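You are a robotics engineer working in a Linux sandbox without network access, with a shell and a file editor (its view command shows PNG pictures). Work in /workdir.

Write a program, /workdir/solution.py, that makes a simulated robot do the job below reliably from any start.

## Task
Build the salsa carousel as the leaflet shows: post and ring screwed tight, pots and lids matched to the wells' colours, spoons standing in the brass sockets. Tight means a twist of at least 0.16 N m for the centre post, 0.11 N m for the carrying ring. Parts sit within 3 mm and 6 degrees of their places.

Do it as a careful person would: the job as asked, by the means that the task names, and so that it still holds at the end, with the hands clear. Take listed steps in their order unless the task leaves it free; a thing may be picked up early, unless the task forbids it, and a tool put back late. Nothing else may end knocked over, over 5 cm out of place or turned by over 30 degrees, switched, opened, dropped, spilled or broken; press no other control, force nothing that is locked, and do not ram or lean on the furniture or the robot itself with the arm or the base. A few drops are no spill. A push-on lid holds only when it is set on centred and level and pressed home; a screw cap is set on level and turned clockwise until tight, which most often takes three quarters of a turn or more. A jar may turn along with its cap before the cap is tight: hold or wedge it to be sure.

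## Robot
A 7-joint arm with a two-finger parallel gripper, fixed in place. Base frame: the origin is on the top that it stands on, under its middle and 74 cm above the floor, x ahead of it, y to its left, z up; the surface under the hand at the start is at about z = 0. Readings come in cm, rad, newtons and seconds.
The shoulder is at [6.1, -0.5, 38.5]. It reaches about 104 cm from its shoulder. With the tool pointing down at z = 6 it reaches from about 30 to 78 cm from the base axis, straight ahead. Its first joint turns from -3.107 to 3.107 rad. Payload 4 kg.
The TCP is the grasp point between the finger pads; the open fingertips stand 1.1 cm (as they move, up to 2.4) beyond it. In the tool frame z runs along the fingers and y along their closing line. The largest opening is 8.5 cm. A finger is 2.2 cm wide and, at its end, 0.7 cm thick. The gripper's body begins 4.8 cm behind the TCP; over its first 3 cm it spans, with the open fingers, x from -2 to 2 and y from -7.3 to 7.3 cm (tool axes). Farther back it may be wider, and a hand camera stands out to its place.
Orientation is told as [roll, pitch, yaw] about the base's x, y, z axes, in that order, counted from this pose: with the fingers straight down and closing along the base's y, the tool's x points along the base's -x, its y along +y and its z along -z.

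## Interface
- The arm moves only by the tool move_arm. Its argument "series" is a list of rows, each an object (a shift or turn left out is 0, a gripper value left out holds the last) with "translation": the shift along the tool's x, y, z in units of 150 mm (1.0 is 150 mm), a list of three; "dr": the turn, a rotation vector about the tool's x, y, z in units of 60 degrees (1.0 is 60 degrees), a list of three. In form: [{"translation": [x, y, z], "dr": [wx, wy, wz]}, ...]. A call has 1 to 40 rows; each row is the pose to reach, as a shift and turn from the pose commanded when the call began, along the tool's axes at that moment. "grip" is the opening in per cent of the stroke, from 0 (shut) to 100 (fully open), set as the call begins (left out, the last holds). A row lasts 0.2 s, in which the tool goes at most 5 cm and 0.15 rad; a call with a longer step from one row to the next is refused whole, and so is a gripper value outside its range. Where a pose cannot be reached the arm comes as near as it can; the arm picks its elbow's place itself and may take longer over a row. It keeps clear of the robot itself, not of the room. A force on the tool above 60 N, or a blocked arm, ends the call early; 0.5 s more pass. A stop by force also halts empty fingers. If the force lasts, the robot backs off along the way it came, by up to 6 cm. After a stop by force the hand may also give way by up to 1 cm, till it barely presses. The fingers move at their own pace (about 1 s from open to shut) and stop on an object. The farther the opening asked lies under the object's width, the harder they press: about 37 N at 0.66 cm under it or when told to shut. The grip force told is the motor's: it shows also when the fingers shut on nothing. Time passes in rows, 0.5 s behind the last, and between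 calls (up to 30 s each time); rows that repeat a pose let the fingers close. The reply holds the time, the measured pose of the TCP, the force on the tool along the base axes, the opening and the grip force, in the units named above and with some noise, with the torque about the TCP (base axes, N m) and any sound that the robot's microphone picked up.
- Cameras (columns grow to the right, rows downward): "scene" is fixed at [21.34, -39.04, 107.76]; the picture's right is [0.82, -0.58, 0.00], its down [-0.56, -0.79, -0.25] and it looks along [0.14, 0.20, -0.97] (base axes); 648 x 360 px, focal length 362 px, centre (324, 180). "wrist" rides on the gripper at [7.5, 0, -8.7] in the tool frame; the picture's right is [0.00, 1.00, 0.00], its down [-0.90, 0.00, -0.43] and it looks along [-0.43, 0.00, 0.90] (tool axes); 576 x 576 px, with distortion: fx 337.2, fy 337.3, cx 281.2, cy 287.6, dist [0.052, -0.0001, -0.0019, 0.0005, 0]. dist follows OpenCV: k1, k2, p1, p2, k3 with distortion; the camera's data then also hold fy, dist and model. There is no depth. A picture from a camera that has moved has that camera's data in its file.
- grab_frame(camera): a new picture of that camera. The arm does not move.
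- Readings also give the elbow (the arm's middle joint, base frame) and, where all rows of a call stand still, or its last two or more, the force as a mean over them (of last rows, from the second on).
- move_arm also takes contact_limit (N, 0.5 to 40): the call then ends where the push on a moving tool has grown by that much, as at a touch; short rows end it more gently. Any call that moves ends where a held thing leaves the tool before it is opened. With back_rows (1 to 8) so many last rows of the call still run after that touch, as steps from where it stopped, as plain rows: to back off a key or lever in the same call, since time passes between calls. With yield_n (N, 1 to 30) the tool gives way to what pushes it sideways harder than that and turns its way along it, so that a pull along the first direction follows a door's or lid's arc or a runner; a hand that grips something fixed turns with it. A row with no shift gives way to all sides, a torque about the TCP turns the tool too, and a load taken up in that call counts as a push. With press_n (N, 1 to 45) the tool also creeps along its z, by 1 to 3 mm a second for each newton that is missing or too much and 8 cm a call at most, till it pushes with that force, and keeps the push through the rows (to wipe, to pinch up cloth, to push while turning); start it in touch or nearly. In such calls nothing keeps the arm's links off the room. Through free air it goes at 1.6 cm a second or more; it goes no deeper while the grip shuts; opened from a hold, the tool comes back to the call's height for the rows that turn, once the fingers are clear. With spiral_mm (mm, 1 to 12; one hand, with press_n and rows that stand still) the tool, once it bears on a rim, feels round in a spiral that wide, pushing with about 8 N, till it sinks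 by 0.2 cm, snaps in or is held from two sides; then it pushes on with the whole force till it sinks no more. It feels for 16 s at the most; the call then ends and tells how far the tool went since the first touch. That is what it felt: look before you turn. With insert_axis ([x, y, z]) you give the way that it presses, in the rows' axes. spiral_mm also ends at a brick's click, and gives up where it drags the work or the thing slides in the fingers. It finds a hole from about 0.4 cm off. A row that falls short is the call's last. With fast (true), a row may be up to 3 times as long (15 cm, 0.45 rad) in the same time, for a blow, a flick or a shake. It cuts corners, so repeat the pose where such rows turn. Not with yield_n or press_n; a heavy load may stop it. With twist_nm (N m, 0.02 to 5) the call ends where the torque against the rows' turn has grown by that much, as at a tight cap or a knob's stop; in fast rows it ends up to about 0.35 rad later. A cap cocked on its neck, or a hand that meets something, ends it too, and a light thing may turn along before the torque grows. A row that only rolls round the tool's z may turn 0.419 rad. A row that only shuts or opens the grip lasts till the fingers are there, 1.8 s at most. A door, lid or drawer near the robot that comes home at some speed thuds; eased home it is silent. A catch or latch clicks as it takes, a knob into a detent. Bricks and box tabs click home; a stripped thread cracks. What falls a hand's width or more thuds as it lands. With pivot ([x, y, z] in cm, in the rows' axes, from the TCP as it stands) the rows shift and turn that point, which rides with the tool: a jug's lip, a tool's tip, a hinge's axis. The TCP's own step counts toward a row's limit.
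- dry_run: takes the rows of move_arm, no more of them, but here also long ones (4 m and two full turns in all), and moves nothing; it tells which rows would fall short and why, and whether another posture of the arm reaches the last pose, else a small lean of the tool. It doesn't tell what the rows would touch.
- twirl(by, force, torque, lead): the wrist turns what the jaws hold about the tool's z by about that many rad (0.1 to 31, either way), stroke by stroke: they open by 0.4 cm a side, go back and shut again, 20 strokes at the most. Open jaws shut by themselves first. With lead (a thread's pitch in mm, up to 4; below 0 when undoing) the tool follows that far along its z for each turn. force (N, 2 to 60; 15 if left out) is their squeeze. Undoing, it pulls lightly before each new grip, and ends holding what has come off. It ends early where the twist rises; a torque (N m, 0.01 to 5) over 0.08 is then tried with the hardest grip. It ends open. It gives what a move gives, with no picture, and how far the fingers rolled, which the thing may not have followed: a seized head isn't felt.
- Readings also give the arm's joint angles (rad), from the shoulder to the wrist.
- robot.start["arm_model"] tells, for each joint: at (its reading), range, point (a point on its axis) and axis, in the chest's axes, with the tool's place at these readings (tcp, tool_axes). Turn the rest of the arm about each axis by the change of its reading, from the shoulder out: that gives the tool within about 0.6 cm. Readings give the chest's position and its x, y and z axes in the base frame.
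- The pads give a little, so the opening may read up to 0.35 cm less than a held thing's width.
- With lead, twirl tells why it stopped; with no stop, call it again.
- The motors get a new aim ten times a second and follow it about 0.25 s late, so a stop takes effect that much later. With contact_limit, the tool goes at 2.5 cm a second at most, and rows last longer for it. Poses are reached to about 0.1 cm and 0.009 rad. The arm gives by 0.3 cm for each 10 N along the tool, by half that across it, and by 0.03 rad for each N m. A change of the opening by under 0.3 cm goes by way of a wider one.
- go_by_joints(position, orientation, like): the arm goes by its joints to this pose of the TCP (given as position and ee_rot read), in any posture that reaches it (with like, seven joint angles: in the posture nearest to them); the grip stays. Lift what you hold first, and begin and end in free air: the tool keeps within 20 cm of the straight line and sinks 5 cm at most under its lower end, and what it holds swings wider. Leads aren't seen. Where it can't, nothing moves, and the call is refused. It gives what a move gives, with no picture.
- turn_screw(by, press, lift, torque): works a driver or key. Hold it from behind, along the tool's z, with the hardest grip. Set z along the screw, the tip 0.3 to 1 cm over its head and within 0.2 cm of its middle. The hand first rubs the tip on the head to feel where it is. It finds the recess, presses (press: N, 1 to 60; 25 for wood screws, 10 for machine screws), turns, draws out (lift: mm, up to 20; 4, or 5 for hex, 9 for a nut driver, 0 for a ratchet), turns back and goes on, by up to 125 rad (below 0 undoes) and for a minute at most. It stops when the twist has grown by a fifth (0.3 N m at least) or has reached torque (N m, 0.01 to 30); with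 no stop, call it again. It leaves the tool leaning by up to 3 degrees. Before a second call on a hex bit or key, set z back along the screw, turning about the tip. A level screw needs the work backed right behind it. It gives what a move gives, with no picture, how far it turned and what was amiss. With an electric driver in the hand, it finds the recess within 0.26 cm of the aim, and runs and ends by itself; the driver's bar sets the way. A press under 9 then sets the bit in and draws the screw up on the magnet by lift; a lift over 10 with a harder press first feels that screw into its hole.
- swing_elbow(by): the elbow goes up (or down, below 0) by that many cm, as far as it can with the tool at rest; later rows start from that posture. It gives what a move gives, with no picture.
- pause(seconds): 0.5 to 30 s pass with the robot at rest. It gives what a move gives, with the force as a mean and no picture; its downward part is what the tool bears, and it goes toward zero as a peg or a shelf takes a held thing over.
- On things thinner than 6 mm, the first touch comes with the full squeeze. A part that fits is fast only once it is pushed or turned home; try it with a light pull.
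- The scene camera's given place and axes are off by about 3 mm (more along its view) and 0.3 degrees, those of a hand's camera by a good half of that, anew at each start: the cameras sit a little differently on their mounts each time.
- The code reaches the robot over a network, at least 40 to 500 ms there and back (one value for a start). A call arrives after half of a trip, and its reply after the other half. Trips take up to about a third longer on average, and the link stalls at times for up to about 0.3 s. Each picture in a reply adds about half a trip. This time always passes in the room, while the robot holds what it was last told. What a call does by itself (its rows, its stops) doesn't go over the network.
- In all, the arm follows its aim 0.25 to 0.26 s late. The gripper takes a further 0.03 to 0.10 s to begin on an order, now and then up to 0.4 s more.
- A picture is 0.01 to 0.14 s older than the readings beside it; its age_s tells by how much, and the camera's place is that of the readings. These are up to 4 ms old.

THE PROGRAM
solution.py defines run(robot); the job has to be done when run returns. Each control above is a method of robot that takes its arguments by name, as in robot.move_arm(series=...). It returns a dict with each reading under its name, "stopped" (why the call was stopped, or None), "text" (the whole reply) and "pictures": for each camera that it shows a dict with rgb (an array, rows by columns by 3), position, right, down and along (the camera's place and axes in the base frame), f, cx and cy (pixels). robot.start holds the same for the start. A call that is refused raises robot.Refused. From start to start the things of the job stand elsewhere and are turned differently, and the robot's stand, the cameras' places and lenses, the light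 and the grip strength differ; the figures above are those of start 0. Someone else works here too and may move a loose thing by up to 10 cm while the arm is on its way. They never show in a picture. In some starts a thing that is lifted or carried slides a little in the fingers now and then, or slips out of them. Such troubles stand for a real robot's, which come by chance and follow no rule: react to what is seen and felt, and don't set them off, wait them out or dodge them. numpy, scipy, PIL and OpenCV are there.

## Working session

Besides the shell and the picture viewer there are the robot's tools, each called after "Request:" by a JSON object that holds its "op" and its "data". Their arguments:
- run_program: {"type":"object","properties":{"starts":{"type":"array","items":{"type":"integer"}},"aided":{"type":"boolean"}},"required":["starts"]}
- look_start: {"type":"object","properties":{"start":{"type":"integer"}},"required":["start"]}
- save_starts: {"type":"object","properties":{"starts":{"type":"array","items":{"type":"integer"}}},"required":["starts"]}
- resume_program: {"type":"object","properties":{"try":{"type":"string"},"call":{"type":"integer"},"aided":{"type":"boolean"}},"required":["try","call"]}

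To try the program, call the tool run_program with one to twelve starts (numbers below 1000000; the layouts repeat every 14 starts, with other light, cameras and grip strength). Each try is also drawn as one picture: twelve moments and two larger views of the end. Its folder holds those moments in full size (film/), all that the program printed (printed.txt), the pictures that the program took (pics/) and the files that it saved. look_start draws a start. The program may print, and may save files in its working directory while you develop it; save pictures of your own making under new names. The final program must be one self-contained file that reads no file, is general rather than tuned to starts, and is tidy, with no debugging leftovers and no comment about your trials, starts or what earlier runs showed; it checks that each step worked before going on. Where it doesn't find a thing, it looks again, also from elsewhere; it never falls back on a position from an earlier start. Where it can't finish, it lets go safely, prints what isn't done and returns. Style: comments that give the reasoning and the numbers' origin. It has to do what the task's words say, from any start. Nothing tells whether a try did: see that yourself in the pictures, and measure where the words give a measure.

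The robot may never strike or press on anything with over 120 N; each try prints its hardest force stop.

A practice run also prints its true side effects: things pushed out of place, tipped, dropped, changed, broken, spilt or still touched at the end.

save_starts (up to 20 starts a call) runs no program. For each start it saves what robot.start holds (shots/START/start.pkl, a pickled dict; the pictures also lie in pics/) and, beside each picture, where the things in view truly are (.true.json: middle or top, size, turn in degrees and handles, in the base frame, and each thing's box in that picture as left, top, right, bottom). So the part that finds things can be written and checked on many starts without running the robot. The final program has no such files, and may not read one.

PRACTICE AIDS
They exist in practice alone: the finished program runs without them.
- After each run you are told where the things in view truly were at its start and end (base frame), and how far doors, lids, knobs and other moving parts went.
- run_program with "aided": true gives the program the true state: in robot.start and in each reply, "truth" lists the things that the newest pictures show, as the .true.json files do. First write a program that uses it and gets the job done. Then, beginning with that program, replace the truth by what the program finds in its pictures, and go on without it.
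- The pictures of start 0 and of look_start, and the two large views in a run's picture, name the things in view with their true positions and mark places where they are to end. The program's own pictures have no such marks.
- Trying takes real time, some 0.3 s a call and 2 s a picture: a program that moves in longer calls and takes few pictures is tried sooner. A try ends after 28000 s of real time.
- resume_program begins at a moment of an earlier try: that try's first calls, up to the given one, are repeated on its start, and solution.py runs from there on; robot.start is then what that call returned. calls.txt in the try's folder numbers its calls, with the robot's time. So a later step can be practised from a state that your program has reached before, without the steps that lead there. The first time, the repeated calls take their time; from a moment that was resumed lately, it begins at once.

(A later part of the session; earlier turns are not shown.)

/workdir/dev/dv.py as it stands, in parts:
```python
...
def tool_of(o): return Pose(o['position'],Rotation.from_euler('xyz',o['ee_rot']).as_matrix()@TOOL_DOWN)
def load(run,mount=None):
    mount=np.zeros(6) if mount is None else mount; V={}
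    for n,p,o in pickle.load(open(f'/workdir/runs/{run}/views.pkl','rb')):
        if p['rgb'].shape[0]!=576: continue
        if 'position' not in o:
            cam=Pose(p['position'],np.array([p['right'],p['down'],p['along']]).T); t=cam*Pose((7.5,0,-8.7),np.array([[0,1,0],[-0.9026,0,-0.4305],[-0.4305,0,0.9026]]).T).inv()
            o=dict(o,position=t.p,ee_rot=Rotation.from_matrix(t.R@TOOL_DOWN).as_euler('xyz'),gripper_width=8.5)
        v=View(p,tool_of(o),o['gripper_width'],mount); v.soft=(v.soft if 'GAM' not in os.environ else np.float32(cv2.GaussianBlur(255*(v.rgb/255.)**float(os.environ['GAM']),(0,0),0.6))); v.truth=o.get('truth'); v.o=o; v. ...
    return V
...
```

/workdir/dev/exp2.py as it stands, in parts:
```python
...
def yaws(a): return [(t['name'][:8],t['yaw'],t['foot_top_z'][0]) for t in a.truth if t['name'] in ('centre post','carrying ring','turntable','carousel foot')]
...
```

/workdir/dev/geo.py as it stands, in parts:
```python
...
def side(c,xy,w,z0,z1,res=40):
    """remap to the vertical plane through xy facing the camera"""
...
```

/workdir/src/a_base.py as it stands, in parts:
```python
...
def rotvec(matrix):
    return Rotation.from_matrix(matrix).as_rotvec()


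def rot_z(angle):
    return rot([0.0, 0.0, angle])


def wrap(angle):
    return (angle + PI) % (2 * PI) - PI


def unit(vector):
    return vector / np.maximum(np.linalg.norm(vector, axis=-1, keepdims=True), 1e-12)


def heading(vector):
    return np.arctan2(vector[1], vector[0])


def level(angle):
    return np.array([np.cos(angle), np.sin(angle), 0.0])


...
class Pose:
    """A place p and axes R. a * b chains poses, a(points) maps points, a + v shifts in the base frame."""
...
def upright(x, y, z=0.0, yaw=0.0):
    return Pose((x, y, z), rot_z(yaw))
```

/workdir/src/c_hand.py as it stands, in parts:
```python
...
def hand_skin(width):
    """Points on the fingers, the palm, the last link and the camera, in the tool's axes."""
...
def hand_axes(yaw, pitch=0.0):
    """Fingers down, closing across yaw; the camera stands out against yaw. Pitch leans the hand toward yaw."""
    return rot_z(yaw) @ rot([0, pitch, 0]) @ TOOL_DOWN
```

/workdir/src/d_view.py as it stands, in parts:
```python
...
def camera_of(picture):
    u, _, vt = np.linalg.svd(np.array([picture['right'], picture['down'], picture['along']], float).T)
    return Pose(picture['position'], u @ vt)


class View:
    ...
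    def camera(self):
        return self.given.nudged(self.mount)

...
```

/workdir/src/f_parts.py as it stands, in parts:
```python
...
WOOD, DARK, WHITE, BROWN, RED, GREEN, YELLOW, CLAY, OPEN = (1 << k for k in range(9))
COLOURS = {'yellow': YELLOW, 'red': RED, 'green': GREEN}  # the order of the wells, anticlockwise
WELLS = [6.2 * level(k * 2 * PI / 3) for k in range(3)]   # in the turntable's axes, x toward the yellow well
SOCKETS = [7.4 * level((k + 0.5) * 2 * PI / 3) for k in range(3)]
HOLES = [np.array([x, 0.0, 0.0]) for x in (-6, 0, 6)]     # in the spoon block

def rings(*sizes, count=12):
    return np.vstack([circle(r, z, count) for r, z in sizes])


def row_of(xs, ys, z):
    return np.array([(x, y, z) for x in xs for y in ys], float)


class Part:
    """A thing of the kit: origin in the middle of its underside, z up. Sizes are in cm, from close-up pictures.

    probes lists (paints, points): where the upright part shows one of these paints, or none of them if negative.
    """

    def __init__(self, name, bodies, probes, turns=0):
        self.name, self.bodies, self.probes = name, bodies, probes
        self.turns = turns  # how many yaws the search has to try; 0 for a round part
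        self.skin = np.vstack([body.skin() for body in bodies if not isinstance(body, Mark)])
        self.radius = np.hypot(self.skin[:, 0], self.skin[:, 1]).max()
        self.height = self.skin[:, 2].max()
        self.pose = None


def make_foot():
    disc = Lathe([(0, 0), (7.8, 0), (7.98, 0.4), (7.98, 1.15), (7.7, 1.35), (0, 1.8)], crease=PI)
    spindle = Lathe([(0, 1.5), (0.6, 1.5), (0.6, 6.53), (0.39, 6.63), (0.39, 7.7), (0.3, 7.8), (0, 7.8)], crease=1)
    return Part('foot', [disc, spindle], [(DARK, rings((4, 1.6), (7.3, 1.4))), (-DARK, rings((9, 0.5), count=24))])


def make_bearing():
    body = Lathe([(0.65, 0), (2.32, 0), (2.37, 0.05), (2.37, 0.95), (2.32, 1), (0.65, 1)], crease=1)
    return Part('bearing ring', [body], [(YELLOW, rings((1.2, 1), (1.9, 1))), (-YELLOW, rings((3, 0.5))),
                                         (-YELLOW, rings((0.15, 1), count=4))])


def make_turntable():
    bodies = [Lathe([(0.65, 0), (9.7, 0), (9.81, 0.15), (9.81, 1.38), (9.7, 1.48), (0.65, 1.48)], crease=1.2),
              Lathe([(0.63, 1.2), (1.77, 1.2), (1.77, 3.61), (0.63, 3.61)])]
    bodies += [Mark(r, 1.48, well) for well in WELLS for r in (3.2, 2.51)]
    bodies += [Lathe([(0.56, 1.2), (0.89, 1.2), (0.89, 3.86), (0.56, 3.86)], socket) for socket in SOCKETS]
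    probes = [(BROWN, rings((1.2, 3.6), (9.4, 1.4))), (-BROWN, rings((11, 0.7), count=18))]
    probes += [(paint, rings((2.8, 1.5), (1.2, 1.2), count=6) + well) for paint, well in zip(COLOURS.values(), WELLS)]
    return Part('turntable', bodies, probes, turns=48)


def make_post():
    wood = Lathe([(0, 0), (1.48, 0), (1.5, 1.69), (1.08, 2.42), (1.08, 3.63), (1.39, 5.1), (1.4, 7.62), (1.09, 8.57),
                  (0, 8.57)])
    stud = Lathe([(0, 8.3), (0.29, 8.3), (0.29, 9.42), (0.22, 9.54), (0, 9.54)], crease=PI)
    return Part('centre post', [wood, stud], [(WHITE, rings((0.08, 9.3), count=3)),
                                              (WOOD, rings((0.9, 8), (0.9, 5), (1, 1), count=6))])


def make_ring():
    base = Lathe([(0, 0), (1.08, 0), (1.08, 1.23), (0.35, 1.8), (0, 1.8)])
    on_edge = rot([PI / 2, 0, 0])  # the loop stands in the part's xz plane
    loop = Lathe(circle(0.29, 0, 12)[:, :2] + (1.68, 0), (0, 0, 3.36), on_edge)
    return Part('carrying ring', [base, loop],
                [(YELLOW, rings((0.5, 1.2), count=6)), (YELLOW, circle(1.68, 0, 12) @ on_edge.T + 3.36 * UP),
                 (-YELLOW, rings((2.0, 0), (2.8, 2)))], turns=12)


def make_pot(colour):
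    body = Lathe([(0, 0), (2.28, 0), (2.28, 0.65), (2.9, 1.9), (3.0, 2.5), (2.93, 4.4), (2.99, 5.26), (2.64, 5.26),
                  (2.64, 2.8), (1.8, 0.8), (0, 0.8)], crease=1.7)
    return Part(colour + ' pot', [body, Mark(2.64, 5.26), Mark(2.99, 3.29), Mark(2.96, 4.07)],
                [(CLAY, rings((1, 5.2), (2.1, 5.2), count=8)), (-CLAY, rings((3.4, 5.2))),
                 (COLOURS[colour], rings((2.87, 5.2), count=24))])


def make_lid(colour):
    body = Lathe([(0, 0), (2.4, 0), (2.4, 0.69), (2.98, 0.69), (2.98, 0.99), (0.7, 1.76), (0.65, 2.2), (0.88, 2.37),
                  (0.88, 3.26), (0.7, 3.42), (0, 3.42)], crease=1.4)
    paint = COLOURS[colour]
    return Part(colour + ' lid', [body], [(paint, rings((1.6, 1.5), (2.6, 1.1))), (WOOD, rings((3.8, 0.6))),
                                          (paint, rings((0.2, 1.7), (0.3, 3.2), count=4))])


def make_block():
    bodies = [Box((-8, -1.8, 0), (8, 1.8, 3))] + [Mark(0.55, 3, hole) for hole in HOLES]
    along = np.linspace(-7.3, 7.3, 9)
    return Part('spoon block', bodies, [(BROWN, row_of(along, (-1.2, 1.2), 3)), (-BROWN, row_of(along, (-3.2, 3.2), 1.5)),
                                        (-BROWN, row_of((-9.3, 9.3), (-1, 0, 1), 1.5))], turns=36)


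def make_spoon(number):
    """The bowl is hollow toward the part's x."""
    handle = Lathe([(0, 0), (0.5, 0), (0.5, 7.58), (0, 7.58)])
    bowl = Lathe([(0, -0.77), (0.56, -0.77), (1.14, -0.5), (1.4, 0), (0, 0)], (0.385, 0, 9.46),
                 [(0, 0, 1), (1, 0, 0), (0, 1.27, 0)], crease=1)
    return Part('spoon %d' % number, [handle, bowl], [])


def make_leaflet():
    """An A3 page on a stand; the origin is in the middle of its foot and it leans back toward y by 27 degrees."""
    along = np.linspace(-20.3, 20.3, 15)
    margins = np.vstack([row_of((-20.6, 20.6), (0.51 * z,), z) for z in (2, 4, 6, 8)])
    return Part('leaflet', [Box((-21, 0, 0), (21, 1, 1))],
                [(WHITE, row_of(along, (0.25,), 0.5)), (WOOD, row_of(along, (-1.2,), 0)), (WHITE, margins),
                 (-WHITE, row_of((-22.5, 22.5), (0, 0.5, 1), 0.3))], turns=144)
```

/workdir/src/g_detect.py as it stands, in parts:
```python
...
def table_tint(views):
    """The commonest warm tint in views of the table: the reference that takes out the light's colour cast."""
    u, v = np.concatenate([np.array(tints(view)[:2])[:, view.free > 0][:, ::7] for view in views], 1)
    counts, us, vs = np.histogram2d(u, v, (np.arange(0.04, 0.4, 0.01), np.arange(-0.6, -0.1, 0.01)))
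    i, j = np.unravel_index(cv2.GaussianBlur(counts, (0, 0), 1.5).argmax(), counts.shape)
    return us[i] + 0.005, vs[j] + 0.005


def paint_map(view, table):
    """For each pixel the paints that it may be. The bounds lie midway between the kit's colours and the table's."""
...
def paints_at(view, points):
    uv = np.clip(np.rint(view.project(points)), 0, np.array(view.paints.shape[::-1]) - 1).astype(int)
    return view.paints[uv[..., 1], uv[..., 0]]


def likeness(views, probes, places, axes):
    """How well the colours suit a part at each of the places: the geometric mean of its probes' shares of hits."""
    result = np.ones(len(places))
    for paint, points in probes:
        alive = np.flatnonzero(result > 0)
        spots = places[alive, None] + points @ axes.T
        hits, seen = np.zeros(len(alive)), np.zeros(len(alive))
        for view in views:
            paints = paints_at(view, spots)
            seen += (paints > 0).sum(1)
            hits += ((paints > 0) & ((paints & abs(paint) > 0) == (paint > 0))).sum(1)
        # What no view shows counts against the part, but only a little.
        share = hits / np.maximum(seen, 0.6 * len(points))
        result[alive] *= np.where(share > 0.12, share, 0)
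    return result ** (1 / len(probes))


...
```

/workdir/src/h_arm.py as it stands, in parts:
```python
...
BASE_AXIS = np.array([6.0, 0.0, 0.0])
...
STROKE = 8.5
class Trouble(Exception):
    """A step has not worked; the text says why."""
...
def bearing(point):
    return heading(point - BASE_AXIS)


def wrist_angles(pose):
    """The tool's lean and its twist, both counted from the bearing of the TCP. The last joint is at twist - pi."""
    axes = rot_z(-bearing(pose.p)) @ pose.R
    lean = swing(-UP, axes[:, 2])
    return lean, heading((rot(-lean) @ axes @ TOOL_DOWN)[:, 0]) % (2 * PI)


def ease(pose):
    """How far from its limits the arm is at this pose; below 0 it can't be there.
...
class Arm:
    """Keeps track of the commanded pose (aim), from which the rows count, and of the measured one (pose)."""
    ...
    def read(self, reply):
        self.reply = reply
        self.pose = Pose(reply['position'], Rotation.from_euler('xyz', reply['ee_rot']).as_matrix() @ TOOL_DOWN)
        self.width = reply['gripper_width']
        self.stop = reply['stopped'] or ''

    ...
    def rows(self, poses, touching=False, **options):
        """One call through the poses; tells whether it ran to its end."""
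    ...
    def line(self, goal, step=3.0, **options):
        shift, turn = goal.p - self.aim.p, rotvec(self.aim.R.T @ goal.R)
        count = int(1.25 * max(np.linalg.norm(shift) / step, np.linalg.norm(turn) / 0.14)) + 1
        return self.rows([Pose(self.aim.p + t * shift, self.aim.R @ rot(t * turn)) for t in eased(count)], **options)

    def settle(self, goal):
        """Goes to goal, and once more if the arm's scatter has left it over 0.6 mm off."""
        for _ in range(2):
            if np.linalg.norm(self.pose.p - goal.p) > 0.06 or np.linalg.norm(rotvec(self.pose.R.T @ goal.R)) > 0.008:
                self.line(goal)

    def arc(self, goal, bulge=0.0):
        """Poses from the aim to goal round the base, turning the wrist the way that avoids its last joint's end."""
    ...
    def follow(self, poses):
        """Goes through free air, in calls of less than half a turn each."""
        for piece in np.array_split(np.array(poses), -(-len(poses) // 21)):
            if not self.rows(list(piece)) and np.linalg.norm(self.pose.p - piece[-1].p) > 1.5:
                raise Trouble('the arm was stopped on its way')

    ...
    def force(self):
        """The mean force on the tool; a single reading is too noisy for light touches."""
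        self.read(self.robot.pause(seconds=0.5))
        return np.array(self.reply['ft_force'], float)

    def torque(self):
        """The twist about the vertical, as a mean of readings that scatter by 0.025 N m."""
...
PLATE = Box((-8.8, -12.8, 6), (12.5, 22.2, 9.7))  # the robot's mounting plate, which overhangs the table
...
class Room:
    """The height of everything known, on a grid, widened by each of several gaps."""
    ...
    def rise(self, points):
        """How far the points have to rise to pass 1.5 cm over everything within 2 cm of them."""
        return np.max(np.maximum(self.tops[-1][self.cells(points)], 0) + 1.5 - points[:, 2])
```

```bash
cd /workdir/src; python - <<'E'
s=open('h_arm.py').read()
s=s.replace("return np.array(self.reply['ft_force'], float)","return np.array(self.reply.get('mean force', self.reply['ft_force']), float)")
open('h_arm.py','w').write(s)
s=open('f_parts.py').read()
a=s.index("class Part:"); b=s.index("def make_foot")
s=s[:a]+'''class Part:
    """A thing of the kit: origin in the middle of its underside, z up. Sizes are in cm, from close-up pictures.

    probes lists (paints, points): where the upright part shows one of these paints, or none of them if negative.
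    alike is the number of turns about z that look the same. It is gripped at a height where it is girth wide,
    across the given yaws. depth is how far it goes down from first overlapping its seat till it is home.
    """

    def __init__(self, name, bodies, probes, alike=ROUND, height=0.0, girth=0.0, yaws=(0,), pitches=(0,), depth=0.0):
        self.name, self.bodies, self.probes, self.alike = name, bodies, probes, alike
        self.girth, self.depth = girth, depth
        self.grips = [Pose((0, 0, height), hand_axes(yaw, pitch)) for yaw in yaws for pitch in pitches]
        self.skin = np.vstack([body.skin() for body in bodies if not isinstance(body, Mark)])
        self.radius = np.hypot(self.skin[:, 0], self.skin[:, 1]).max()
        self.base = self.offset = None  # what carries it (None: the table), and its pose on that
        self.done = False

    @property
    def pose(self):
        return self.base.pose * self.offset if self.base and self.offset else self.offset

    def put(self, pose, base=None):
        self.base, self.offset = base, base.pose.inv() * pose if base else pose

    def spins(self):
        return [upright(0, 0, 0, k * 2 * PI / self.alike) for k in range(self.alike)]


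'''+s[b:]
s=s.replace("HOLES = [","ROUND = 24                                                 # a round part is tried at so many turns\nLEANS = (0, -0.1, -0.2, -0.3, 0.15)                        # pitches of the hand that keep it off the post\nHOLES = [")
s=s.replace("""(-YELLOW, rings((0.15, 1), count=4))])""","""(-YELLOW, rings((0.15, 1), count=4))],
                height=2.4, girth=4.7, depth=6.0)""")
s=s.replace("bodies, probes, turns=48)","bodies, probes, 1, 4.2, 3.5, np.arange(24) * PI / 12, depth=5.0)")
s=s.replace("""(WOOD, rings((0.9, 8), (0.9, 5), (1, 1), count=6))])""","""(WOOD, rings((0.9, 8), (0.9, 5), (1, 1), count=6)),
                                              (WOOD, rings((2.5, 0)))],
                height=7.2, girth=2.8, depth=0.8)""")
s=s.replace("(-YELLOW, rings((2.0, 0), (2.8, 2)))], turns=12)","(WOOD, rings((2.0, 0), (2.8, 0)))], 2, 4.2, 0.6, depth=0.65)")
s=s.replace("(COLOURS[colour], rings((2.87, 5.2), count=24))])","(COLOURS[colour], rings((2.87, 5.2), count=24))], height=4.6, girth=5.9, pitches=LEANS, depth=0.7)")
s=s.replace("(paint, rings((0.2, 1.7), (0.3, 3.2), count=4))])","(paint, rings((0.2, 1.7), (0.3, 3.2), count=4))],\n                height=4.2, girth=1.75, pitches=LEANS, depth=0.7)")
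s=s.replace("(-BROWN, row_of(along, (-3.2, 3.2), 1.5))","(WOOD, row_of(along, (-3.8, 3.8), 1))").replace("(-BROWN, row_of((-9.3, 9.3), (-1, 0, 1), 1.5))], turns=36)","(WOOD, row_of((-10, 10), (-1.5, 0, 1.5), 1))], 2)")
s=s.replace("[handle, bowl], [])","[handle, bowl], [], 1, 10.8, 0.77, (PI / 2, -PI / 2), depth=2.45)")
a=s.index("    return Part('leaflet'")
s=s[:a]+'''    page = Part('leaflet', [Box((-21, 0, 0), (21, 19.3, 0.5))],
                [(WHITE, row_of(along, (0.25,), 0.5)), (WOOD, row_of(along, (-1.2,), 0)), (WHITE, margins),
                 (-WHITE, row_of((-22.5, 22.5), (0, 0.5, 1), 0.3))], 1)
    page.skin[:, 2] = np.minimum(page.skin[:, 1] / 0.47 + 1, 27)
    return page

'''
open('f_parts.py','w').write(s)
s=open('g_detect.py').read()
a=s.index("        # What no view"); 
s=s[:a]+'''        # One view can be fooled by what lies behind, so hits count fully only if a second one has some too.
        share = hits / np.maximum(seen, min(1.5, 0.8 * len(views)) * len(points))
        result[alive] *= np.where(share > 0.12, share, 0)
    return result ** (1 / len(probes))


def candidates(views, part, places, most=6):
    """The best upright poses of a part at the places, by colour alone."""
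    paint, points = part.probes[0]
    middle = points[np.argsort(np.hypot(points[:, 0], points[:, 1]))[:3]] * (0.5, 0.5, 1)
    places = places[np.any([paints_at(view, places[:, None] + middle) & paint for view in views], (0, 2))]
    count = 1 if part.alike == ROUND else int(2 * PI * max(part.radius, 3) / part.alike / 0.9)
    turns = [rot_z(k * 2 * PI / part.alike / count) for k in range(count)]
    scores = np.array([likeness(views, part.probes, places, axes) for axes in turns])
    found, best = [], scores.max(0)
    while len(found) < most and best.size and best.max() > max([0.4] + [0.7 * score for score, _ in found]):
        k = best.argmax()
        found.append((best[k], Pose(places[k], turns[scores[:, k].argmax()])))
        best[np.linalg.norm(places - places[k], axis=1) < max(2, part.radius)] = 0
    return found


def twists(part_pose, frame, spans):
    """Moves of a part along and about the axes of frame, by spans (x, y, z, then the turns), in its own axes."""
    local = frame.inv() * part_pose
    moves = np.diag(np.array(spans, float))[np.flatnonzero(spans)]
    return np.c_[(moves[:, :3] + np.cross(moves[:, 3:], local.p)) @ local.R, moves[:, 3:] @ local.R]

'''
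open('g_detect.py','w').write(s)
E
cat > j_world.py <<'E'

# ---------------------------------------------------------------- keeping track of the things

class World:
    """Where everything is, as last seen, and how to move the hand among it."""

    def __init__(self, robot):
        self.arm = Arm(robot)
        scene = camera_of(robot.start['pictures']['scene'])
        self.ahead = bearing(scene.p - scene.R[:, 2] * scene.p[2] / scene.R[2, 2])  # where the scene camera aims
        self.table = None
        self.leaflet, self.foot, self.block = make_leaflet(), make_foot(), make_block()
        self.bearing, self.turntable, self.post, self.ring = make_bearing(), make_turntable(), make_post(), make_ring()
        self.pots = [make_pot(colour) for colour in COLOURS]
        self.lids = [make_lid(colour) for colour in COLOURS]
        self.spoons = [make_spoon(k + 1) for k in range(3)]
        # From large to small: what is found rules out its own patch of the table for the rest.
        self.on_table = [self.leaflet, self.foot, self.turntable, self.block, *self.pots, *self.lids,
                         self.bearing, self.ring, self.post]
        self.parts = self.on_table + self.spoons

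    # Moving

    def room(self, *without):
        return Room([part for part in self.parts if part not in without and part is not self.arm.load])

    def outline(self):
        """Points on the hand and on what it holds, in the tool's axes."""
        points, load = hand_skin(round(min(self.arm.width, STROKE), 1)), self.arm.load
        return np.vstack([points, load.offset(load.skin[::3])]) if load else points

    def go(self, goal):
        """Takes the hand to goal, over or round what is in the way, and a held part no higher than it must."""
        arm, room, outline, ways = self.arm, self.room(), self.outline(), []
        if np.linalg.norm((goal.p - arm.aim.p)[:2]) < 0.4 and np.linalg.norm(rotvec(arm.aim.R.T @ goal.R)) < 0.08:
            return arm.line(goal)
        for bulge in (0, 7, -7, 14, -14) if arm.load else (0,):
            poses = [arm.aim] + arm.arc(goal, bulge)
            heights = np.array([pose.p[2] + max(room.rise(pose(outline)), 0) for pose in poses])
            if not arm.load:
                heights[1:-1] = np.maximum(heights[1:-1], min(16, max(heights)) if len(poses) < 5 else 16)
            apart = np.abs(np.subtract.outer(*[np.arange(len(poses))] * 2))
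            heights = np.max(heights - 2.2 * np.maximum(apart - 1, 0), 1)  # up a row early, down a row late
            poses = [pose + (z - pose.p[2]) * UP for pose, z in zip(poses, heights)]
            strain = max(0, -min(ease(pose) for pose in poses[1:]))
            ways.append((heights.max() + heights.mean() + 0.15 * abs(bulge) + 30 * strain, poses))
        poses = min(ways, key=lambda way: way[0])[1]
        if poses[0].p[2] > arm.aim.p[2] + 0.1:
            arm.line(poses[0])
        arm.follow(poses[1:])
        arm.line(goal)

    def viewpoint(self, point, height, twist=None):
        """The handiest pose from which the camera sees point, or None."""
        room, skin, best = self.room(), hand_skin(round(min(self.arm.width, STROKE), 1)), []
        now = wrist_angles(self.arm.aim)[1] if twist is None else twist
        for turn in np.arange(0.8, 5.5, 0.2):
            for pitch in (0, 0.2, 0.4):
                # The camera looks 0.44 rad toward the fingers; the point is put a little to their free side.
                axes = hand_axes(bearing(point) + turn, pitch)
                sight = axes @ np.array([-np.sin(0.3), 0, np.cos(0.3)])
                pose = Pose(point - sight * (height + 8.7 - point[2]) / -sight[2] - axes @ self.arm.camera.p, axes)
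                if ease(pose) > 0.5 and room.rise(pose(skin)) < 0:
                    best.append((abs(turn - now) + pitch, pose))
        return min(best, key=lambda option: option[0])[1] if best else None

    # Seeing

    def look(self):
        view = self.arm.look()
        view.paints = paint_map(view, self.table or table_tint([view]))
        return view

    def look_at(self, point, height, twist=None):
        pose = self.viewpoint(point, height, twist) or self.viewpoint(point, height + 12, twist)
        if pose:
            self.go(pose)
        return self.look()

    def others(self, *parts):
        return [(other.bodies, other.pose) for other in self.parts
                if other.pose and other not in parts and other is not self.leaflet]

    def measure(self, part, views, spans, frame=None, least=0.5):
        """Fits the part's pose anew, within spans along and about frame's axes; tells whether it was there."""
        frame = frame or Pose(part.pose.p)
        pose, support, count = fit(views, part.bodies, part.pose, twists(part.pose, frame, spans), self.others(part))
        if support < least or count < 12:
            return False
        part.put(pose, part.base)
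        return True

    def measure_standing(self, part, views, slack=0.6):
        return self.measure(part, views, (slack, slack, 0, 0, 0, (part.alike != ROUND) * min(slack / part.radius, 0.3)))

    def free_places(self, part, centre, span):
        """A grid of places within reach where the part could stand: not in another, nor behind the leaflet."""
        ticks = np.arange(-span, span + 0.1, 0.25 if part.radius < 2.2 else 0.5 if part.radius < 12 else 0.7)
        places = np.stack(np.meshgrid(centre[0] + ticks, centre[1] + ticks, [0.0]), -1).reshape(-1, 3)
        out = np.linalg.norm(places - BASE_AXIS, axis=1)
        places = places[(out > 18) & (out < 85)]
        for other in self.on_table:
            if other is not part and other.pose and other.base is None:
                local = other.pose.inv()(places)
                if other in (self.leaflet, self.block):
                    inside = np.all((local > other.skin.min(0) - 0.5)[:, :2] & (local < other.skin.max(0) + 0.5)[:, :2], 1)
                else:
                    inside = np.hypot(local[:, 0], local[:, 1]) < other.radius
                places = places[~inside]
        return places

    def find(self, part, views, centre=BASE_AXIS, span=85):
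        """Searches the views for the part standing on the table."""
        found = []
        for score, pose in candidates(views, part, self.free_places(part, centre, span)):
            support = 1.0
            if part is not self.leaflet:
                turn = (part.alike != ROUND) * min(0.8 / part.radius, 0.3)
                pose, support, _ = fit(views, part.bodies, pose, twists(pose, Pose(pose.p), (0.6, 0.6, 0, 0, 0, turn)),
                                       self.others(part, *self.spoons))
            if support > 0.5 and score > (0.85 if part is self.leaflet else 0.5):
                found.append((score * support, pose))
        if found:
            part.put(max(found, key=lambda option: option[0])[1])
        return bool(found)

    def survey(self):
        """Finds the kit, sweeping outward from where the scene camera aims, and calibrates the wrist camera on it."""
        arm, views = self.arm, []
        arm.line(arm.aim + max(36 - arm.aim.p[2], 0) * UP)  # over the leaflet, the tallest thing here
        arm.grip(STROKE)
        first = [self.ahead + turn for turn in (-0.3, 0.1, 0.5, 0.9)]
        first = first if bearing(arm.aim.p) < self.ahead + 0.3 else first[::-1]
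        further = [self.ahead + turn for turn in (1.3, -0.7, -1.1, 1.7, -1.5, -1.9)]
        calibrated = False
        for angle in first + [angle for angle in further if abs(angle) < 1.8] + first:
            # Leaning outward by 0.35 rad, the camera looks nearly straight down and sees the whole reach.
            arm.follow(arm.arc(Pose(BASE_AXIS + 42 * level(angle) + 34 * UP, hand_axes(angle + PI, 0.35))))
            views.append(self.look())
            if len(views) < len(first):
                continue
            self.table = self.table or table_tint(views)
            for part in self.leaflet, self.foot:
                part.pose or self.find(part, views)
            if self.foot.pose and not calibrated:
                # Seen from all round and from near and far, the foot tells how the camera really sits.
                for height, twist in ((26, 0.9), (15, PI), (22, 5.3)):
                    views.append(self.look_at(self.foot.pose.p + 2 * UP, height, twist))
                self.calibrate(views, [self.foot])
                calibrated = True
                arm.line(arm.aim + (34 - arm.aim.p[2]) * UP)
            if calibrated and all([part.pose or self.find(part, views) for part in self.on_table]):
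                self.calibrate(views, self.on_table[1:])
                break
        else:
            raise Trouble('not found: ' + ', '.join(part.name for part in self.on_table if not part.pose))
        for spoon, hole in zip(self.spoons, HOLES):
            spoon.put(self.block.pose * upright(*hole[:2], 0.6, PI / 2), self.block)

    def calibrate(self, views, parts):
        poses, _ = calibrate(views, [(part.bodies, part.pose) for part in parts])
        for part, pose in zip(parts, poses):
            part.put(pose)

    def find_again(self, part):
        """Looks for a part that is no longer where it was, from several sides and then from higher up."""
        last, views = part.pose.p * (1, 1, 0), []
        part.put(None)
        self.arm.line(self.arm.aim + max(20 - self.arm.aim.p[2], 0) * UP)
        for height, twist, span in ((28, None, 13), (28, 2.0, 13), (32, 4.3, 20), (36, PI, 30)):
            views.append(self.look_at(last, height, twist))
            if len(views) > 1 and self.find(part, views, last, span):
                return
        part.put(Pose(last))
        raise Trouble('it is not to be seen')

    def measure_carousel(self, views):
        """Measures the foot anew, by the turntable once that covers it."""
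        top = self.turntable if self.turntable.base is self.foot else self.foot
        if not self.measure_standing(top, views, 0.5):
            return False
        if top is self.turntable:
            pose = top.pose
            self.foot.put(upright(*pose.p[:2], 0, self.foot.pose.yaw))
            top.put(pose, self.foot)
        return True

E
cat > k_job.py <<'E'

# ---------------------------------------------------------------- building the carousel

class Job(World):

    def steps(self):
        """The leaflet's order. Each step is a part, what it goes on, and its seat there."""
        steps = [(self.bearing, self.foot, upright(0, 0, 1.8)), (self.turntable, self.foot, upright(0, 0, 2.8)),
                 (self.post, self.foot, upright(0, 0, 7.0)), (self.ring, self.foot, upright(0, 0, 15.4))]
        steps += [(pot, self.turntable, upright(*well[:2], 0.8)) for pot, well in zip(self.pots, WELLS)]
        steps += [(lid, pot, upright(0, 0, 4.6)) for lid, pot in zip(self.lids, self.pots)]
        # The leaflet shows the spoons with their hollows outward.
        steps += [(spoon, self.turntable, upright(*socket[:2], 1.4, heading(socket)))
                  for spoon, socket in zip(self.spoons, SOCKETS)]
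        return steps

    def seats(self, part, base, seat):
        """The seat at every turn that the part may take in it, in base's axes."""
        if part is not self.turntable:
            return [seat * spin for spin in part.spins()]
        # The turntable may go on at any turn: take those that leave the wells and the sockets in easy reach.
        turns = [seat * upright(0, 0, 0, angle) for angle in np.arange(36) * PI / 18]
        return sorted(turns, key=lambda turn: -self.ease_later(base.pose * turn))[:6]

    def ease_later(self, table):
        worst = [max(ease(table * Pose(well + 5.5 * UP, hand_axes(heading(well) + PI + turn, -0.2)))
                     for turn in (-0.5, 0, 0.5)) for well in WELLS]
        for spoon, socket in zip(self.spoons, SOCKETS):
            seat = table * upright(*socket[:2], 1.4, heading(socket))
            worst.append(min(max(min(ease(spoon.pose * spin * grip), ease(seat * grip)) for grip in spoon.grips)
                             for spin in (Pose(), upright(0, 0, 0, PI))))
        return min(worst)

    def merit(self, room, tool, width):
        """How good a pose of the hand is: room round the fingers first, then ease for the arm."""
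        slack = ease(tool)
        gap = room.gap(tool(hand_skin(round(width, 1)))) if slack > -1 else 0
        return min(gap, 1.5) + 0.1 * min(slack, 4) - 5 * (gap == 0) + 5 * min(slack, 0)

    def opening(self, part):
        return min(part.girth + 1.8, STROKE)

    def plan(self, part, base, seats):
        """Chooses the grip that suits both the taking and the setting down; turns a round part's axes to match."""
        room, options = self.room(part), []
        for grip in part.grips:
            take = max(((self.merit(room, part.pose * spin * grip, self.opening(part))
                         - 0.02 * abs(wrist_angles(part.pose * spin * grip)[1] - PI), spin) for spin in part.spins()),
                       key=lambda option: option[0])
            give = self.best_seat(room, part, base, seats, grip)[0]
            options.append((min(take[0], give) + 0.3 * (take[0] + give) - (PI - grip.tilt), grip, take[1]))
        score, grip, spin = max(options, key=lambda option: option[0])
        if score < -2:
            raise Trouble('there is no room for the hand')
        part.put(part.pose * spin, part.base)
        return grip

    def best_seat(self, room, part, base, seats, grip):
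        def worth(seat):
            tool = base.pose * seat * grip
            # With the camera on the outer side, the seat stays in view below the part.
            outward = (tool.p - self.foot.pose.p)[:2] @ tool.R[:2, 0] / 6 if base is not self.foot else 0
            screwed = part in (self.post, self.ring)
            return (self.merit(room, tool, part.girth + 1.0) + 0.4 * outward
                    - 0.03 * abs(wrist_angles(tool)[1] - (5.3 if screwed else PI)))
        return max(((worth(seat), seat) for seat in seats), key=lambda option: option[0])

    def check_place(self, part, views):
        """Measures a part that is about to be taken; tells whether it is still about where it was."""
        if part.base is not self.block:
            return self.measure_standing(part, views)
        if not self.measure_standing(self.block, views):
            return False
        tried = []
        for turn in 0, PI:  # the hollow may face either way
            pose = part.pose * upright(0, 0, 0, turn)
            tried.append(fit(views, part.bodies, pose, twists(pose, Pose(pose.p), (0.2, 0.2, 0, 0, 0, 0.25)),
                             self.others(part)))
        pose, support, _ = max(tried, key=lambda result: result[1])
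        part.put(pose, self.block)
        return support > 0.45

    def take(self, part, base, seat):
        arm = self.arm
        for _ in range(5):
            grip = self.plan(part, base, self.seats(part, base, seat))
            planned = part.pose
            arm.grip(self.opening(part))
            self.go(planned * grip + 7 * UP)
            views = [self.look()]
            if not self.check_place(part, views):
                self.find_again(part.base or part)
                continue
            if np.linalg.norm(part.pose.p - planned.p) > 0.8 or abs(wrap(part.pose.yaw - planned.yaw)) > 0.4:
                continue
            arm.line(part.pose * grip + 3.5 * UP)
            # Things get moved while the arm is on its way, so the last word is a picture from between the fingers.
            if not (arm.line(part.pose * grip, contact_limit=4) and self.check_place(part, [self.look()])):
                arm.line(arm.aim + 7 * UP)
                continue
            arm.settle(part.pose * grip)
            arm.grip(0)
            if abs(arm.width - part.girth) < 0.35:
                held = arm.pose.inv() * part.pose
                part.base, part.offset = arm, held + (0, -held(grip.p)[1], 0)  # the fingers centre it
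                arm.load, arm.held_width = part, arm.width
                return
            arm.grip(self.opening(part))
            arm.line(arm.aim + 7 * UP)
        raise Trouble('it could not be gripped')

    def lift(self, part):
        """Lifts the part off; one that lies partly under the robot's plate is first drawn out from there."""
        arm = self.arm
        out = (part.pose.p - np.clip(part.pose.p, PLATE.middle - PLATE.half, PLATE.middle + PLATE.half)) * (1, 1, 0)
        short = part.radius + 2.6 - np.linalg.norm(out)
        arm.line(arm.aim + (3.2 if part in self.spoons else 0.8) * UP, step=1.0)
        if short > 0:
            arm.line(arm.aim + short * unit(out), contact_limit=8)

    def measure_held(self, part, view):
        """Finds how the part sits in the fingers: it can slide along the pads and swing about their closing line."""
        return self.measure(part, [view], (0.5, 0.15, 0.6, 0, 0.12, 0), self.arm.pose, least=0.4)

    def set_in(self, part, base, seats):
        """Carries the held part over its seat, lines it up by sight, and lowers it till it is home."""
        arm = self.arm
        seat = self.best_seat(self.room(), part, base, seats, part.offset.inv())[1]
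        for _ in range(4):
            self.go(base.pose * seat * part.offset.inv() + (part.depth + 1.2) * UP)
            view = self.look()
            if not self.measure_carousel([view]):
                self.find_again(self.foot)
                continue
            self.measure_held(part, view)
            goal = base.pose * seat * part.offset.inv()
            arm.line(goal + (part.depth + 0.5) * UP)
            arm.settle(goal + (part.depth + 0.5) * UP)
            if self.lower(goal):
                return seat
            arm.line(Pose(arm.aim.p * (1, 1, 0) + (goal.p[2] + part.depth + 1.2) * UP, arm.aim.R), step=1.0)
        raise Trouble('it does not go into its seat')

    def lower(self, goal):
        arm = self.arm
        for _ in range(4):
            arm.line(arm.aim + (goal.p[2] - 0.4 - arm.aim.p[2]) * UP, step=0.5, contact_limit=5, touching=True)
            if arm.pose.p[2] < goal.p[2] + 0.25:
                return True
            arm.rows([arm.aim] * 2, press_n=8, spiral_mm=3)
            arm.aim = arm.pose
        return False

    def let_go(self, part, base, seat):
        arm = self.arm
        part.base, part.offset = base, seat
        arm.grip(arm.width + 1.0)
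        arm.line(arm.aim + 6 * UP)

    def turn_about(self, angle, **options):
        """Turns the hand about the spindle; below 0 is clockwise, which tightens."""
        axis = Pose(self.arm.aim.p if self.coaxial else self.foot.pose.p)
        count = int(abs(angle) / 0.13) + 1
        return self.arm.rows([axis * upright(0, 0, 0, angle * (k + 1) / count) * axis.inv() * self.arm.aim
                              for k in range(count)], touching=True, **options)

    def wind_back(self, part):
        """Lets go, turns the hand back (by half a turn for the flat ring) and grips again on the spindle's axis."""
        arm = self.arm
        turn = 2.5 - arm.reply['joint angles'][6] if part.alike == ROUND else PI
        arm.grip(max(part.girth, 2 * part.radius) + 1.3)
        yaw = heading(-arm.aim.R[:, 0])
        arm.settle(Pose((*self.foot.pose.p[:2], arm.aim.p[2]), hand_axes(yaw)))
        for _ in range(2):
            count = int(turn / 2 / 0.38) + 1
            arm.rows([Pose(arm.aim.p, rot_z(turn / 2 * (k + 1) / count) @ arm.aim.R) for k in range(count)])
        arm.settle(Pose((*self.foot.pose.p[:2], arm.aim.p[2]), hand_axes(yaw + turn)))
        arm.grip(0)
        self.coaxial = True

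    def screw(self, part, torque):
        """Screws the seated part down, in strokes, and tightens it to torque."""
        arm, turned = self.arm, 0.0
        self.coaxial = False
        while turned < 7 * 2 * PI:  # the threads take about four turns
            if arm.reply['joint angles'][6] < -1.6:
                self.wind_back(part)
            before = arm.reply['joint angles'][6]
            free = self.turn_about(-min(before + 2.5, 2.6), press_n=4.5, twist_nm=0.08)
            turned += before - arm.reply['joint angles'][6]
            if not free:
                break
        else:
            raise Trouble('the thread does not take')
        if arm.reply['joint angles'][6] < -1.7:
            self.wind_back(part)
        best = 0.0
        for _ in range(25):
            self.turn_about(-0.04)
            if arm.reply['wrist_torque'][2] > torque - 0.06:
                best = max(best, arm.torque())
                if best > torque:
                    return
        raise Trouble('it does not come tight')

    def fit_part(self, part, base, seat):
        self.take(part, base, seat)
        self.lift(part)
        seat = self.set_in(part, base, self.seats(part, base, seat))
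        if part is self.post or part is self.ring:
            self.screw(part, 0.22 if part is self.post else 0.16)
            seat = upright(0, 0, 6.5 if part is self.post else 15.0, heading(self.arm.aim.R[:, 0]) - base.pose.yaw)
        self.let_go(part, base, seat)
        part.done = True

    def build(self):
        self.survey()
        for step in self.steps():
            self.fit_part(*step)


def run(robot):
    job = Job(robot)
    try:
        job.build()
    except Trouble as trouble:
        print('Not done:', trouble)
E
cat > z_dev.py <<'E'

# ======== development harness (not in the final program)
import pickle, time, traceback
_log=open('log.txt','w'); _views=[]; _S=dict(n=0,truth=None,job=None,tag='')
def _p(*a): print(*a,file=_log,flush=True)
def _r(x,n=2): return str(np.round(np.asarray(x,float),n).tolist()).replace(' ','')
class _Robot:
    def __init__(s,r): s._r=r; s.start=r.start; s.Refused=r.Refused
    def __getattr__(s,name):
        f=getattr(s._r,name)
        def g(**kw):
            o=f(**kw); _S['n']+=1
            if name=='grab_frame':
                _S['truth']=o.get('truth'); a=_S['job'].arm; p=dict(o['pictures']['wrist'])
                p['rgb']=cv2.imencode('.png',p['rgb'])[1]
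                _views.append((f"{_S['n']}_{_S['tag']}",p,dict({k:v for k,v in a.reply.items() if k not in('pictures','text','arm_model')},truth=_S['truth'],mount=a.mount.copy())))
                _p('  c',_S['n'],'look'); return o
            opts={k:(round(v,1) if isinstance(v,float) else v) for k,v in kw.items() if k!='series'}
            std=('stopped in','mean force','clock','position','ee_rot','ft_force','wrist_torque','gripper_width','grasp_force','joint a','elbow','joints allow','chest')
            ex=' | '.join(l for l in o['text'].split('\n') if not l.startswith(std))
            _p('  c',_S['n'],name[:5],len(kw.get('series',())),opts or '',_r(o['position']),_r(o['ee_rot']),'F',_r(o.get('mean force',o['ft_force']),1),'T',o['wrist_torque'][2],'w',o['gripper_width'],'j7',o['joint angles'][6],'t',o['clock'],('STOP '+o['stopped'][11:110]) if o['stopped'] else '',ex[:200])
            return o
        return g
_KEY={'foot':'carousel foot','leaflet':'salsa carousel leaflet'}
def _err(part):
    if not _S['truth'] or not part.pose: return ''
    key=_KEY.get(part.name) or ('salsa pot' if part.name.endswith('pot') else 'pot lid' if part.name.endswith('lid') else 'salsa spoon' if part.name[-1].isdigit() else part.name)
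    mid=part.pose((0,0,5.4 if key=='salsa spoon' else part.skin[:,2].max()/2))
    T=[t for t in _S['truth'] if t['name']==key]
    if not T: return 'unseen'
    t=min(T,key=lambda t:np.linalg.norm(t['centre']-mid)); e=mid-t['centre']
    y='' if part.alike==ROUND else ' yaw %.1f'%np.degrees(wrap((part.pose.yaw-np.radians(t['yaw'])-{'turntable':PI/2,'salsa spoon':-PI/2}.get(key,0))*part.alike)/part.alike)
    return f"err {_r(e)}{y} tilt {np.degrees(part.pose.tilt):.1f}/{t['tilt']}"+(' BIG' if np.abs(e[:2]).max()>0.25 else '')
_fit=fit
def fit(*a,**k):
    r=_fit(*a,**k); _S['fit']=f'sup {r[1]:.2f} n {r[2]:.0f}'; return r
def _wrap(cls,name,after=False):
    f=getattr(cls,name,None)
    if not f: return
    def g(self,*a,**k):
        part=a[0] if a and isinstance(a[0],Part) else None
        if not after:
            _p(name.upper(),part.name if part else ''); _S['tag']=name+'_'+(part.name.replace(' ','') if part else '')
        try: r=f(self,*a,**k)
        except Trouble as e: _p('!!',name,repr(e)); raise
        if after: _p(' ',name,part.name if part else '',r if isinstance(r,(bool,np.bool_)) else '',_S.get('fit',''),_r(part.pose.p) if part and part.pose else '',_err(part) if part else '',
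                     'hand '+_r(part.offset.p)+_r(part.offset.R[:,2],3) if part and part.base is self.arm else '', _r(self.arm.mount,4) if name=='calibrate' else '')
        return r
    setattr(cls,name,g)
for _n in ('survey','take','lift','set_in','screw','let_go','find_again','verify','stand_up','put_down','recover'): _wrap(Job,_n)
for _n in ('measure','find','calibrate','check_place','in_place'): _wrap(Job,_n,True)
_init=Job.__init__
def _i(self,robot): _S['job']=self; _init(self,robot)
Job.__init__=_i
_run=run
def run(robot):
    t=time.time()
    try: globals().get('_experiment',_run)(_Robot(robot))
    except Exception: traceback.print_exc(); _p(traceback.format_exc())
    finally:
        pickle.dump(_views,open('views.pkl','wb')); print('calls',_S['n'],'pics',len(_views),'real %.0f cpu %.0f'%(time.time()-t,time.process_time()))
E
cat > /workdir/dev/mk.sh <<'E'
#!/bin/bash
# dev build: core + harness (+ optional experiment file); "final" builds the core alone
cd /workdir/src
if [ "$1" = final ]; then cat [a-y]_*.py > ../solution.py; else cat [a-z]_*.py $1 > ../solution.py; fi
python -m py_compile ../solution.py && wc -l ../solution.py
E
chmod +x /workdir/dev/mk.sh; /workdir/dev/mk.sh; cd /workdir/dev; python - <<'E'
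s=open('dv.py').read()
s=s.replace("        if p['rgb'].shape[0]!=576","        if p['rgb'].ndim<3: p['rgb']=cv2.imdecode(p['rgb'],1)\n        if p['rgb'].shape[0]!=576")
s=s.replace("def load(run,mount=None):","def load(run,mount=None,only=None):").replace("        if p['rgb'].ndim<3","        if only and not only(n): continue\n        if p['rgb'].ndim<3").replace("o['gripper_width'],mount)","o['gripper_width'],o.get('mount',mount))")
open('dv.py','w').write(s)
E
```

```text
1308 ../solution.py
```

Request:
{"op": "run_program", "data": {"starts": [1], "aided": true}}

```text
start 1: the program ran to its end; ended at 156 s after 59 calls; force stops 0; side effects: salsa table is still touched; picture: runs/014_start1/film.png
truly, at the start (base frame, cm): carousel foot middle [29.5, 24.9, 3.9], turned -1.0 degrees; bearing ring middle [20.2, 39.5, 0.5], turned 80.0 degrees; turntable middle [4.2, 32.6, 1.9], turned 6.0 degrees; salsa pot middle [55.7, 18.6, 2.6], turned 74.0 degrees; pot lid middle [64.8, 29.2, 1.7], turned 92.0 degrees; salsa spoon middle [45.1, 36.8, 6.0], turned 3.0 degrees; salsa pot middle [66.1, 15.9, 2.6], turned 88.0 degrees; pot lid middle [44.6, 29.1, 1.7], turned 98.0 degrees; salsa spoon middle [51.1, 37.1, 6.0], turned 3.0 degrees; salsa pot middle [44.6, 19.0, 2.6], turned 53.0 degrees; pot lid middle [56.3, 28.4, 1.7], turned 80.0 degrees; salsa spoon middle [57.1, 37.4, 6.0], turned 3.0 degrees; centre post middle [30.1, 41.4, 4.8], turned 66.0 degrees; carrying ring middle [38.1, 42.3, 2.7], turned 5.0 degrees; salsa carousel leaflet middle [32.5, 55.6, 13.3], turned 2.0 degrees; spoon block middle [51.1, 37.1, 1.5], turned 3.0 degrees
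truly, at the end (base frame, cm): carousel foot middle [29.5, 24.9, 3.9], turned -1.0 degrees; turntable middle [29.6, 24.8, 18.0], turned -40.0 degrees; salsa pot middle [55.7, 18.6, 2.6], turned 74.0 degrees; pot lid middle [64.8, 29.2, 1.7], turned 92.0 degrees; salsa spoon middle [45.1, 36.8, 6.0], turned 3.0 degrees; salsa pot middle [66.1, 15.9, 2.6], turned 88.0 degrees; pot lid middle [44.6, 29.1, 1.7], turned 98.0 degrees; salsa spoon middle [51.1, 37.1, 6.0], turned 3.0 degrees; salsa pot middle [44.6, 19.0, 2.6], turned 53.0 degrees; pot lid middle [56.3, 28.4, 1.7], turned 80.0 degrees; salsa spoon middle [57.1, 37.4, 6.0], turned 3.0 degrees; centre post middle [30.1, 41.4, 4.8], turned 66.0 degrees; carrying ring middle [38.1, 42.3, 2.7], turned 5.0 degrees; spoon block middle [51.1, 37.1, 1.5], turned 3.0 degrees; salsa carousel leaflet middle [32.5, 55.6, 13.3], turned 2.0 degrees
Traceback (most recent call last):
  File "solution.py", line 1305, in run
    try: globals().get('_experiment',_run)(_Robot(robot))
         ~~~~~~~~~~~~~~~~~~~~~~~~~~~~~~~~~^^^^^^^^^^^^^^^
  File "solution.py", line 1245, in run
    job.build()
    ~~~~~~~~~^^
  File "solution.py", line 1239, in build
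    self.fit_part(*step)
    ~~~~~~~~~~~~~^^^^^^^
  File "solution.py", line 1229, in fit_part
    seat = self.set_in(part, base, self.seats(part, base, seat))
  File "solution.py", line 1291, in g
    try: r=f(self,*a,**k)
           ~^^^^^^^^^^^^^
  File "solution.py", line 1153, in set_in
    self.find_again(self.foot)
    ~~~~~~~~~~~~~~~^^^^^^^^^^^
  File "solution.py", line 1291, in g
    try: r=f(self,*a,**k)
           ~^^^^^^^^^^^^^
  File "solution.py", line 1004, in find_again
    views.append(self.look_at(last, height, twist))
                 ~~~~~~~~~~~~^^^^^^^^^^^^^^^^^^^^^
  File "solution.py", line 908, in look_at
    pose = self.viewpoint(point, height, twist) or self.viewpoint(point, height + 12, twist)
           ~~~~~~~~~~~~~~^^^^^^^^^^^^^^^^^^^^^^
  File "solution.py", line 888, in viewpoint
    room, skin, best = self.room(), hand_skin(round(min(self.arm.width, STROKE), 1)), []
                       ~~~~~~~~~^^
  File "solution.py", line 858, in room
    return Room([part for part in self.parts if part not in without and part is not self.arm.load])
  File "solution.py", line 812, in __init__
    + [part.pose(part.skin) for part in parts if part.pose])
                                                 ^^^^^^^^^
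  File "solution.py", line 483, in pose
    return self.base.pose * self.offset if self.base and self.offset else self.offset
           ~~~~~~~~~~~~~~~^~~~~~~~~~~~~
TypeError: unsupported operand type(s) for *: 'NoneType' and 'Pose'
calls 59 pics 13 real 286 cpu 85
```

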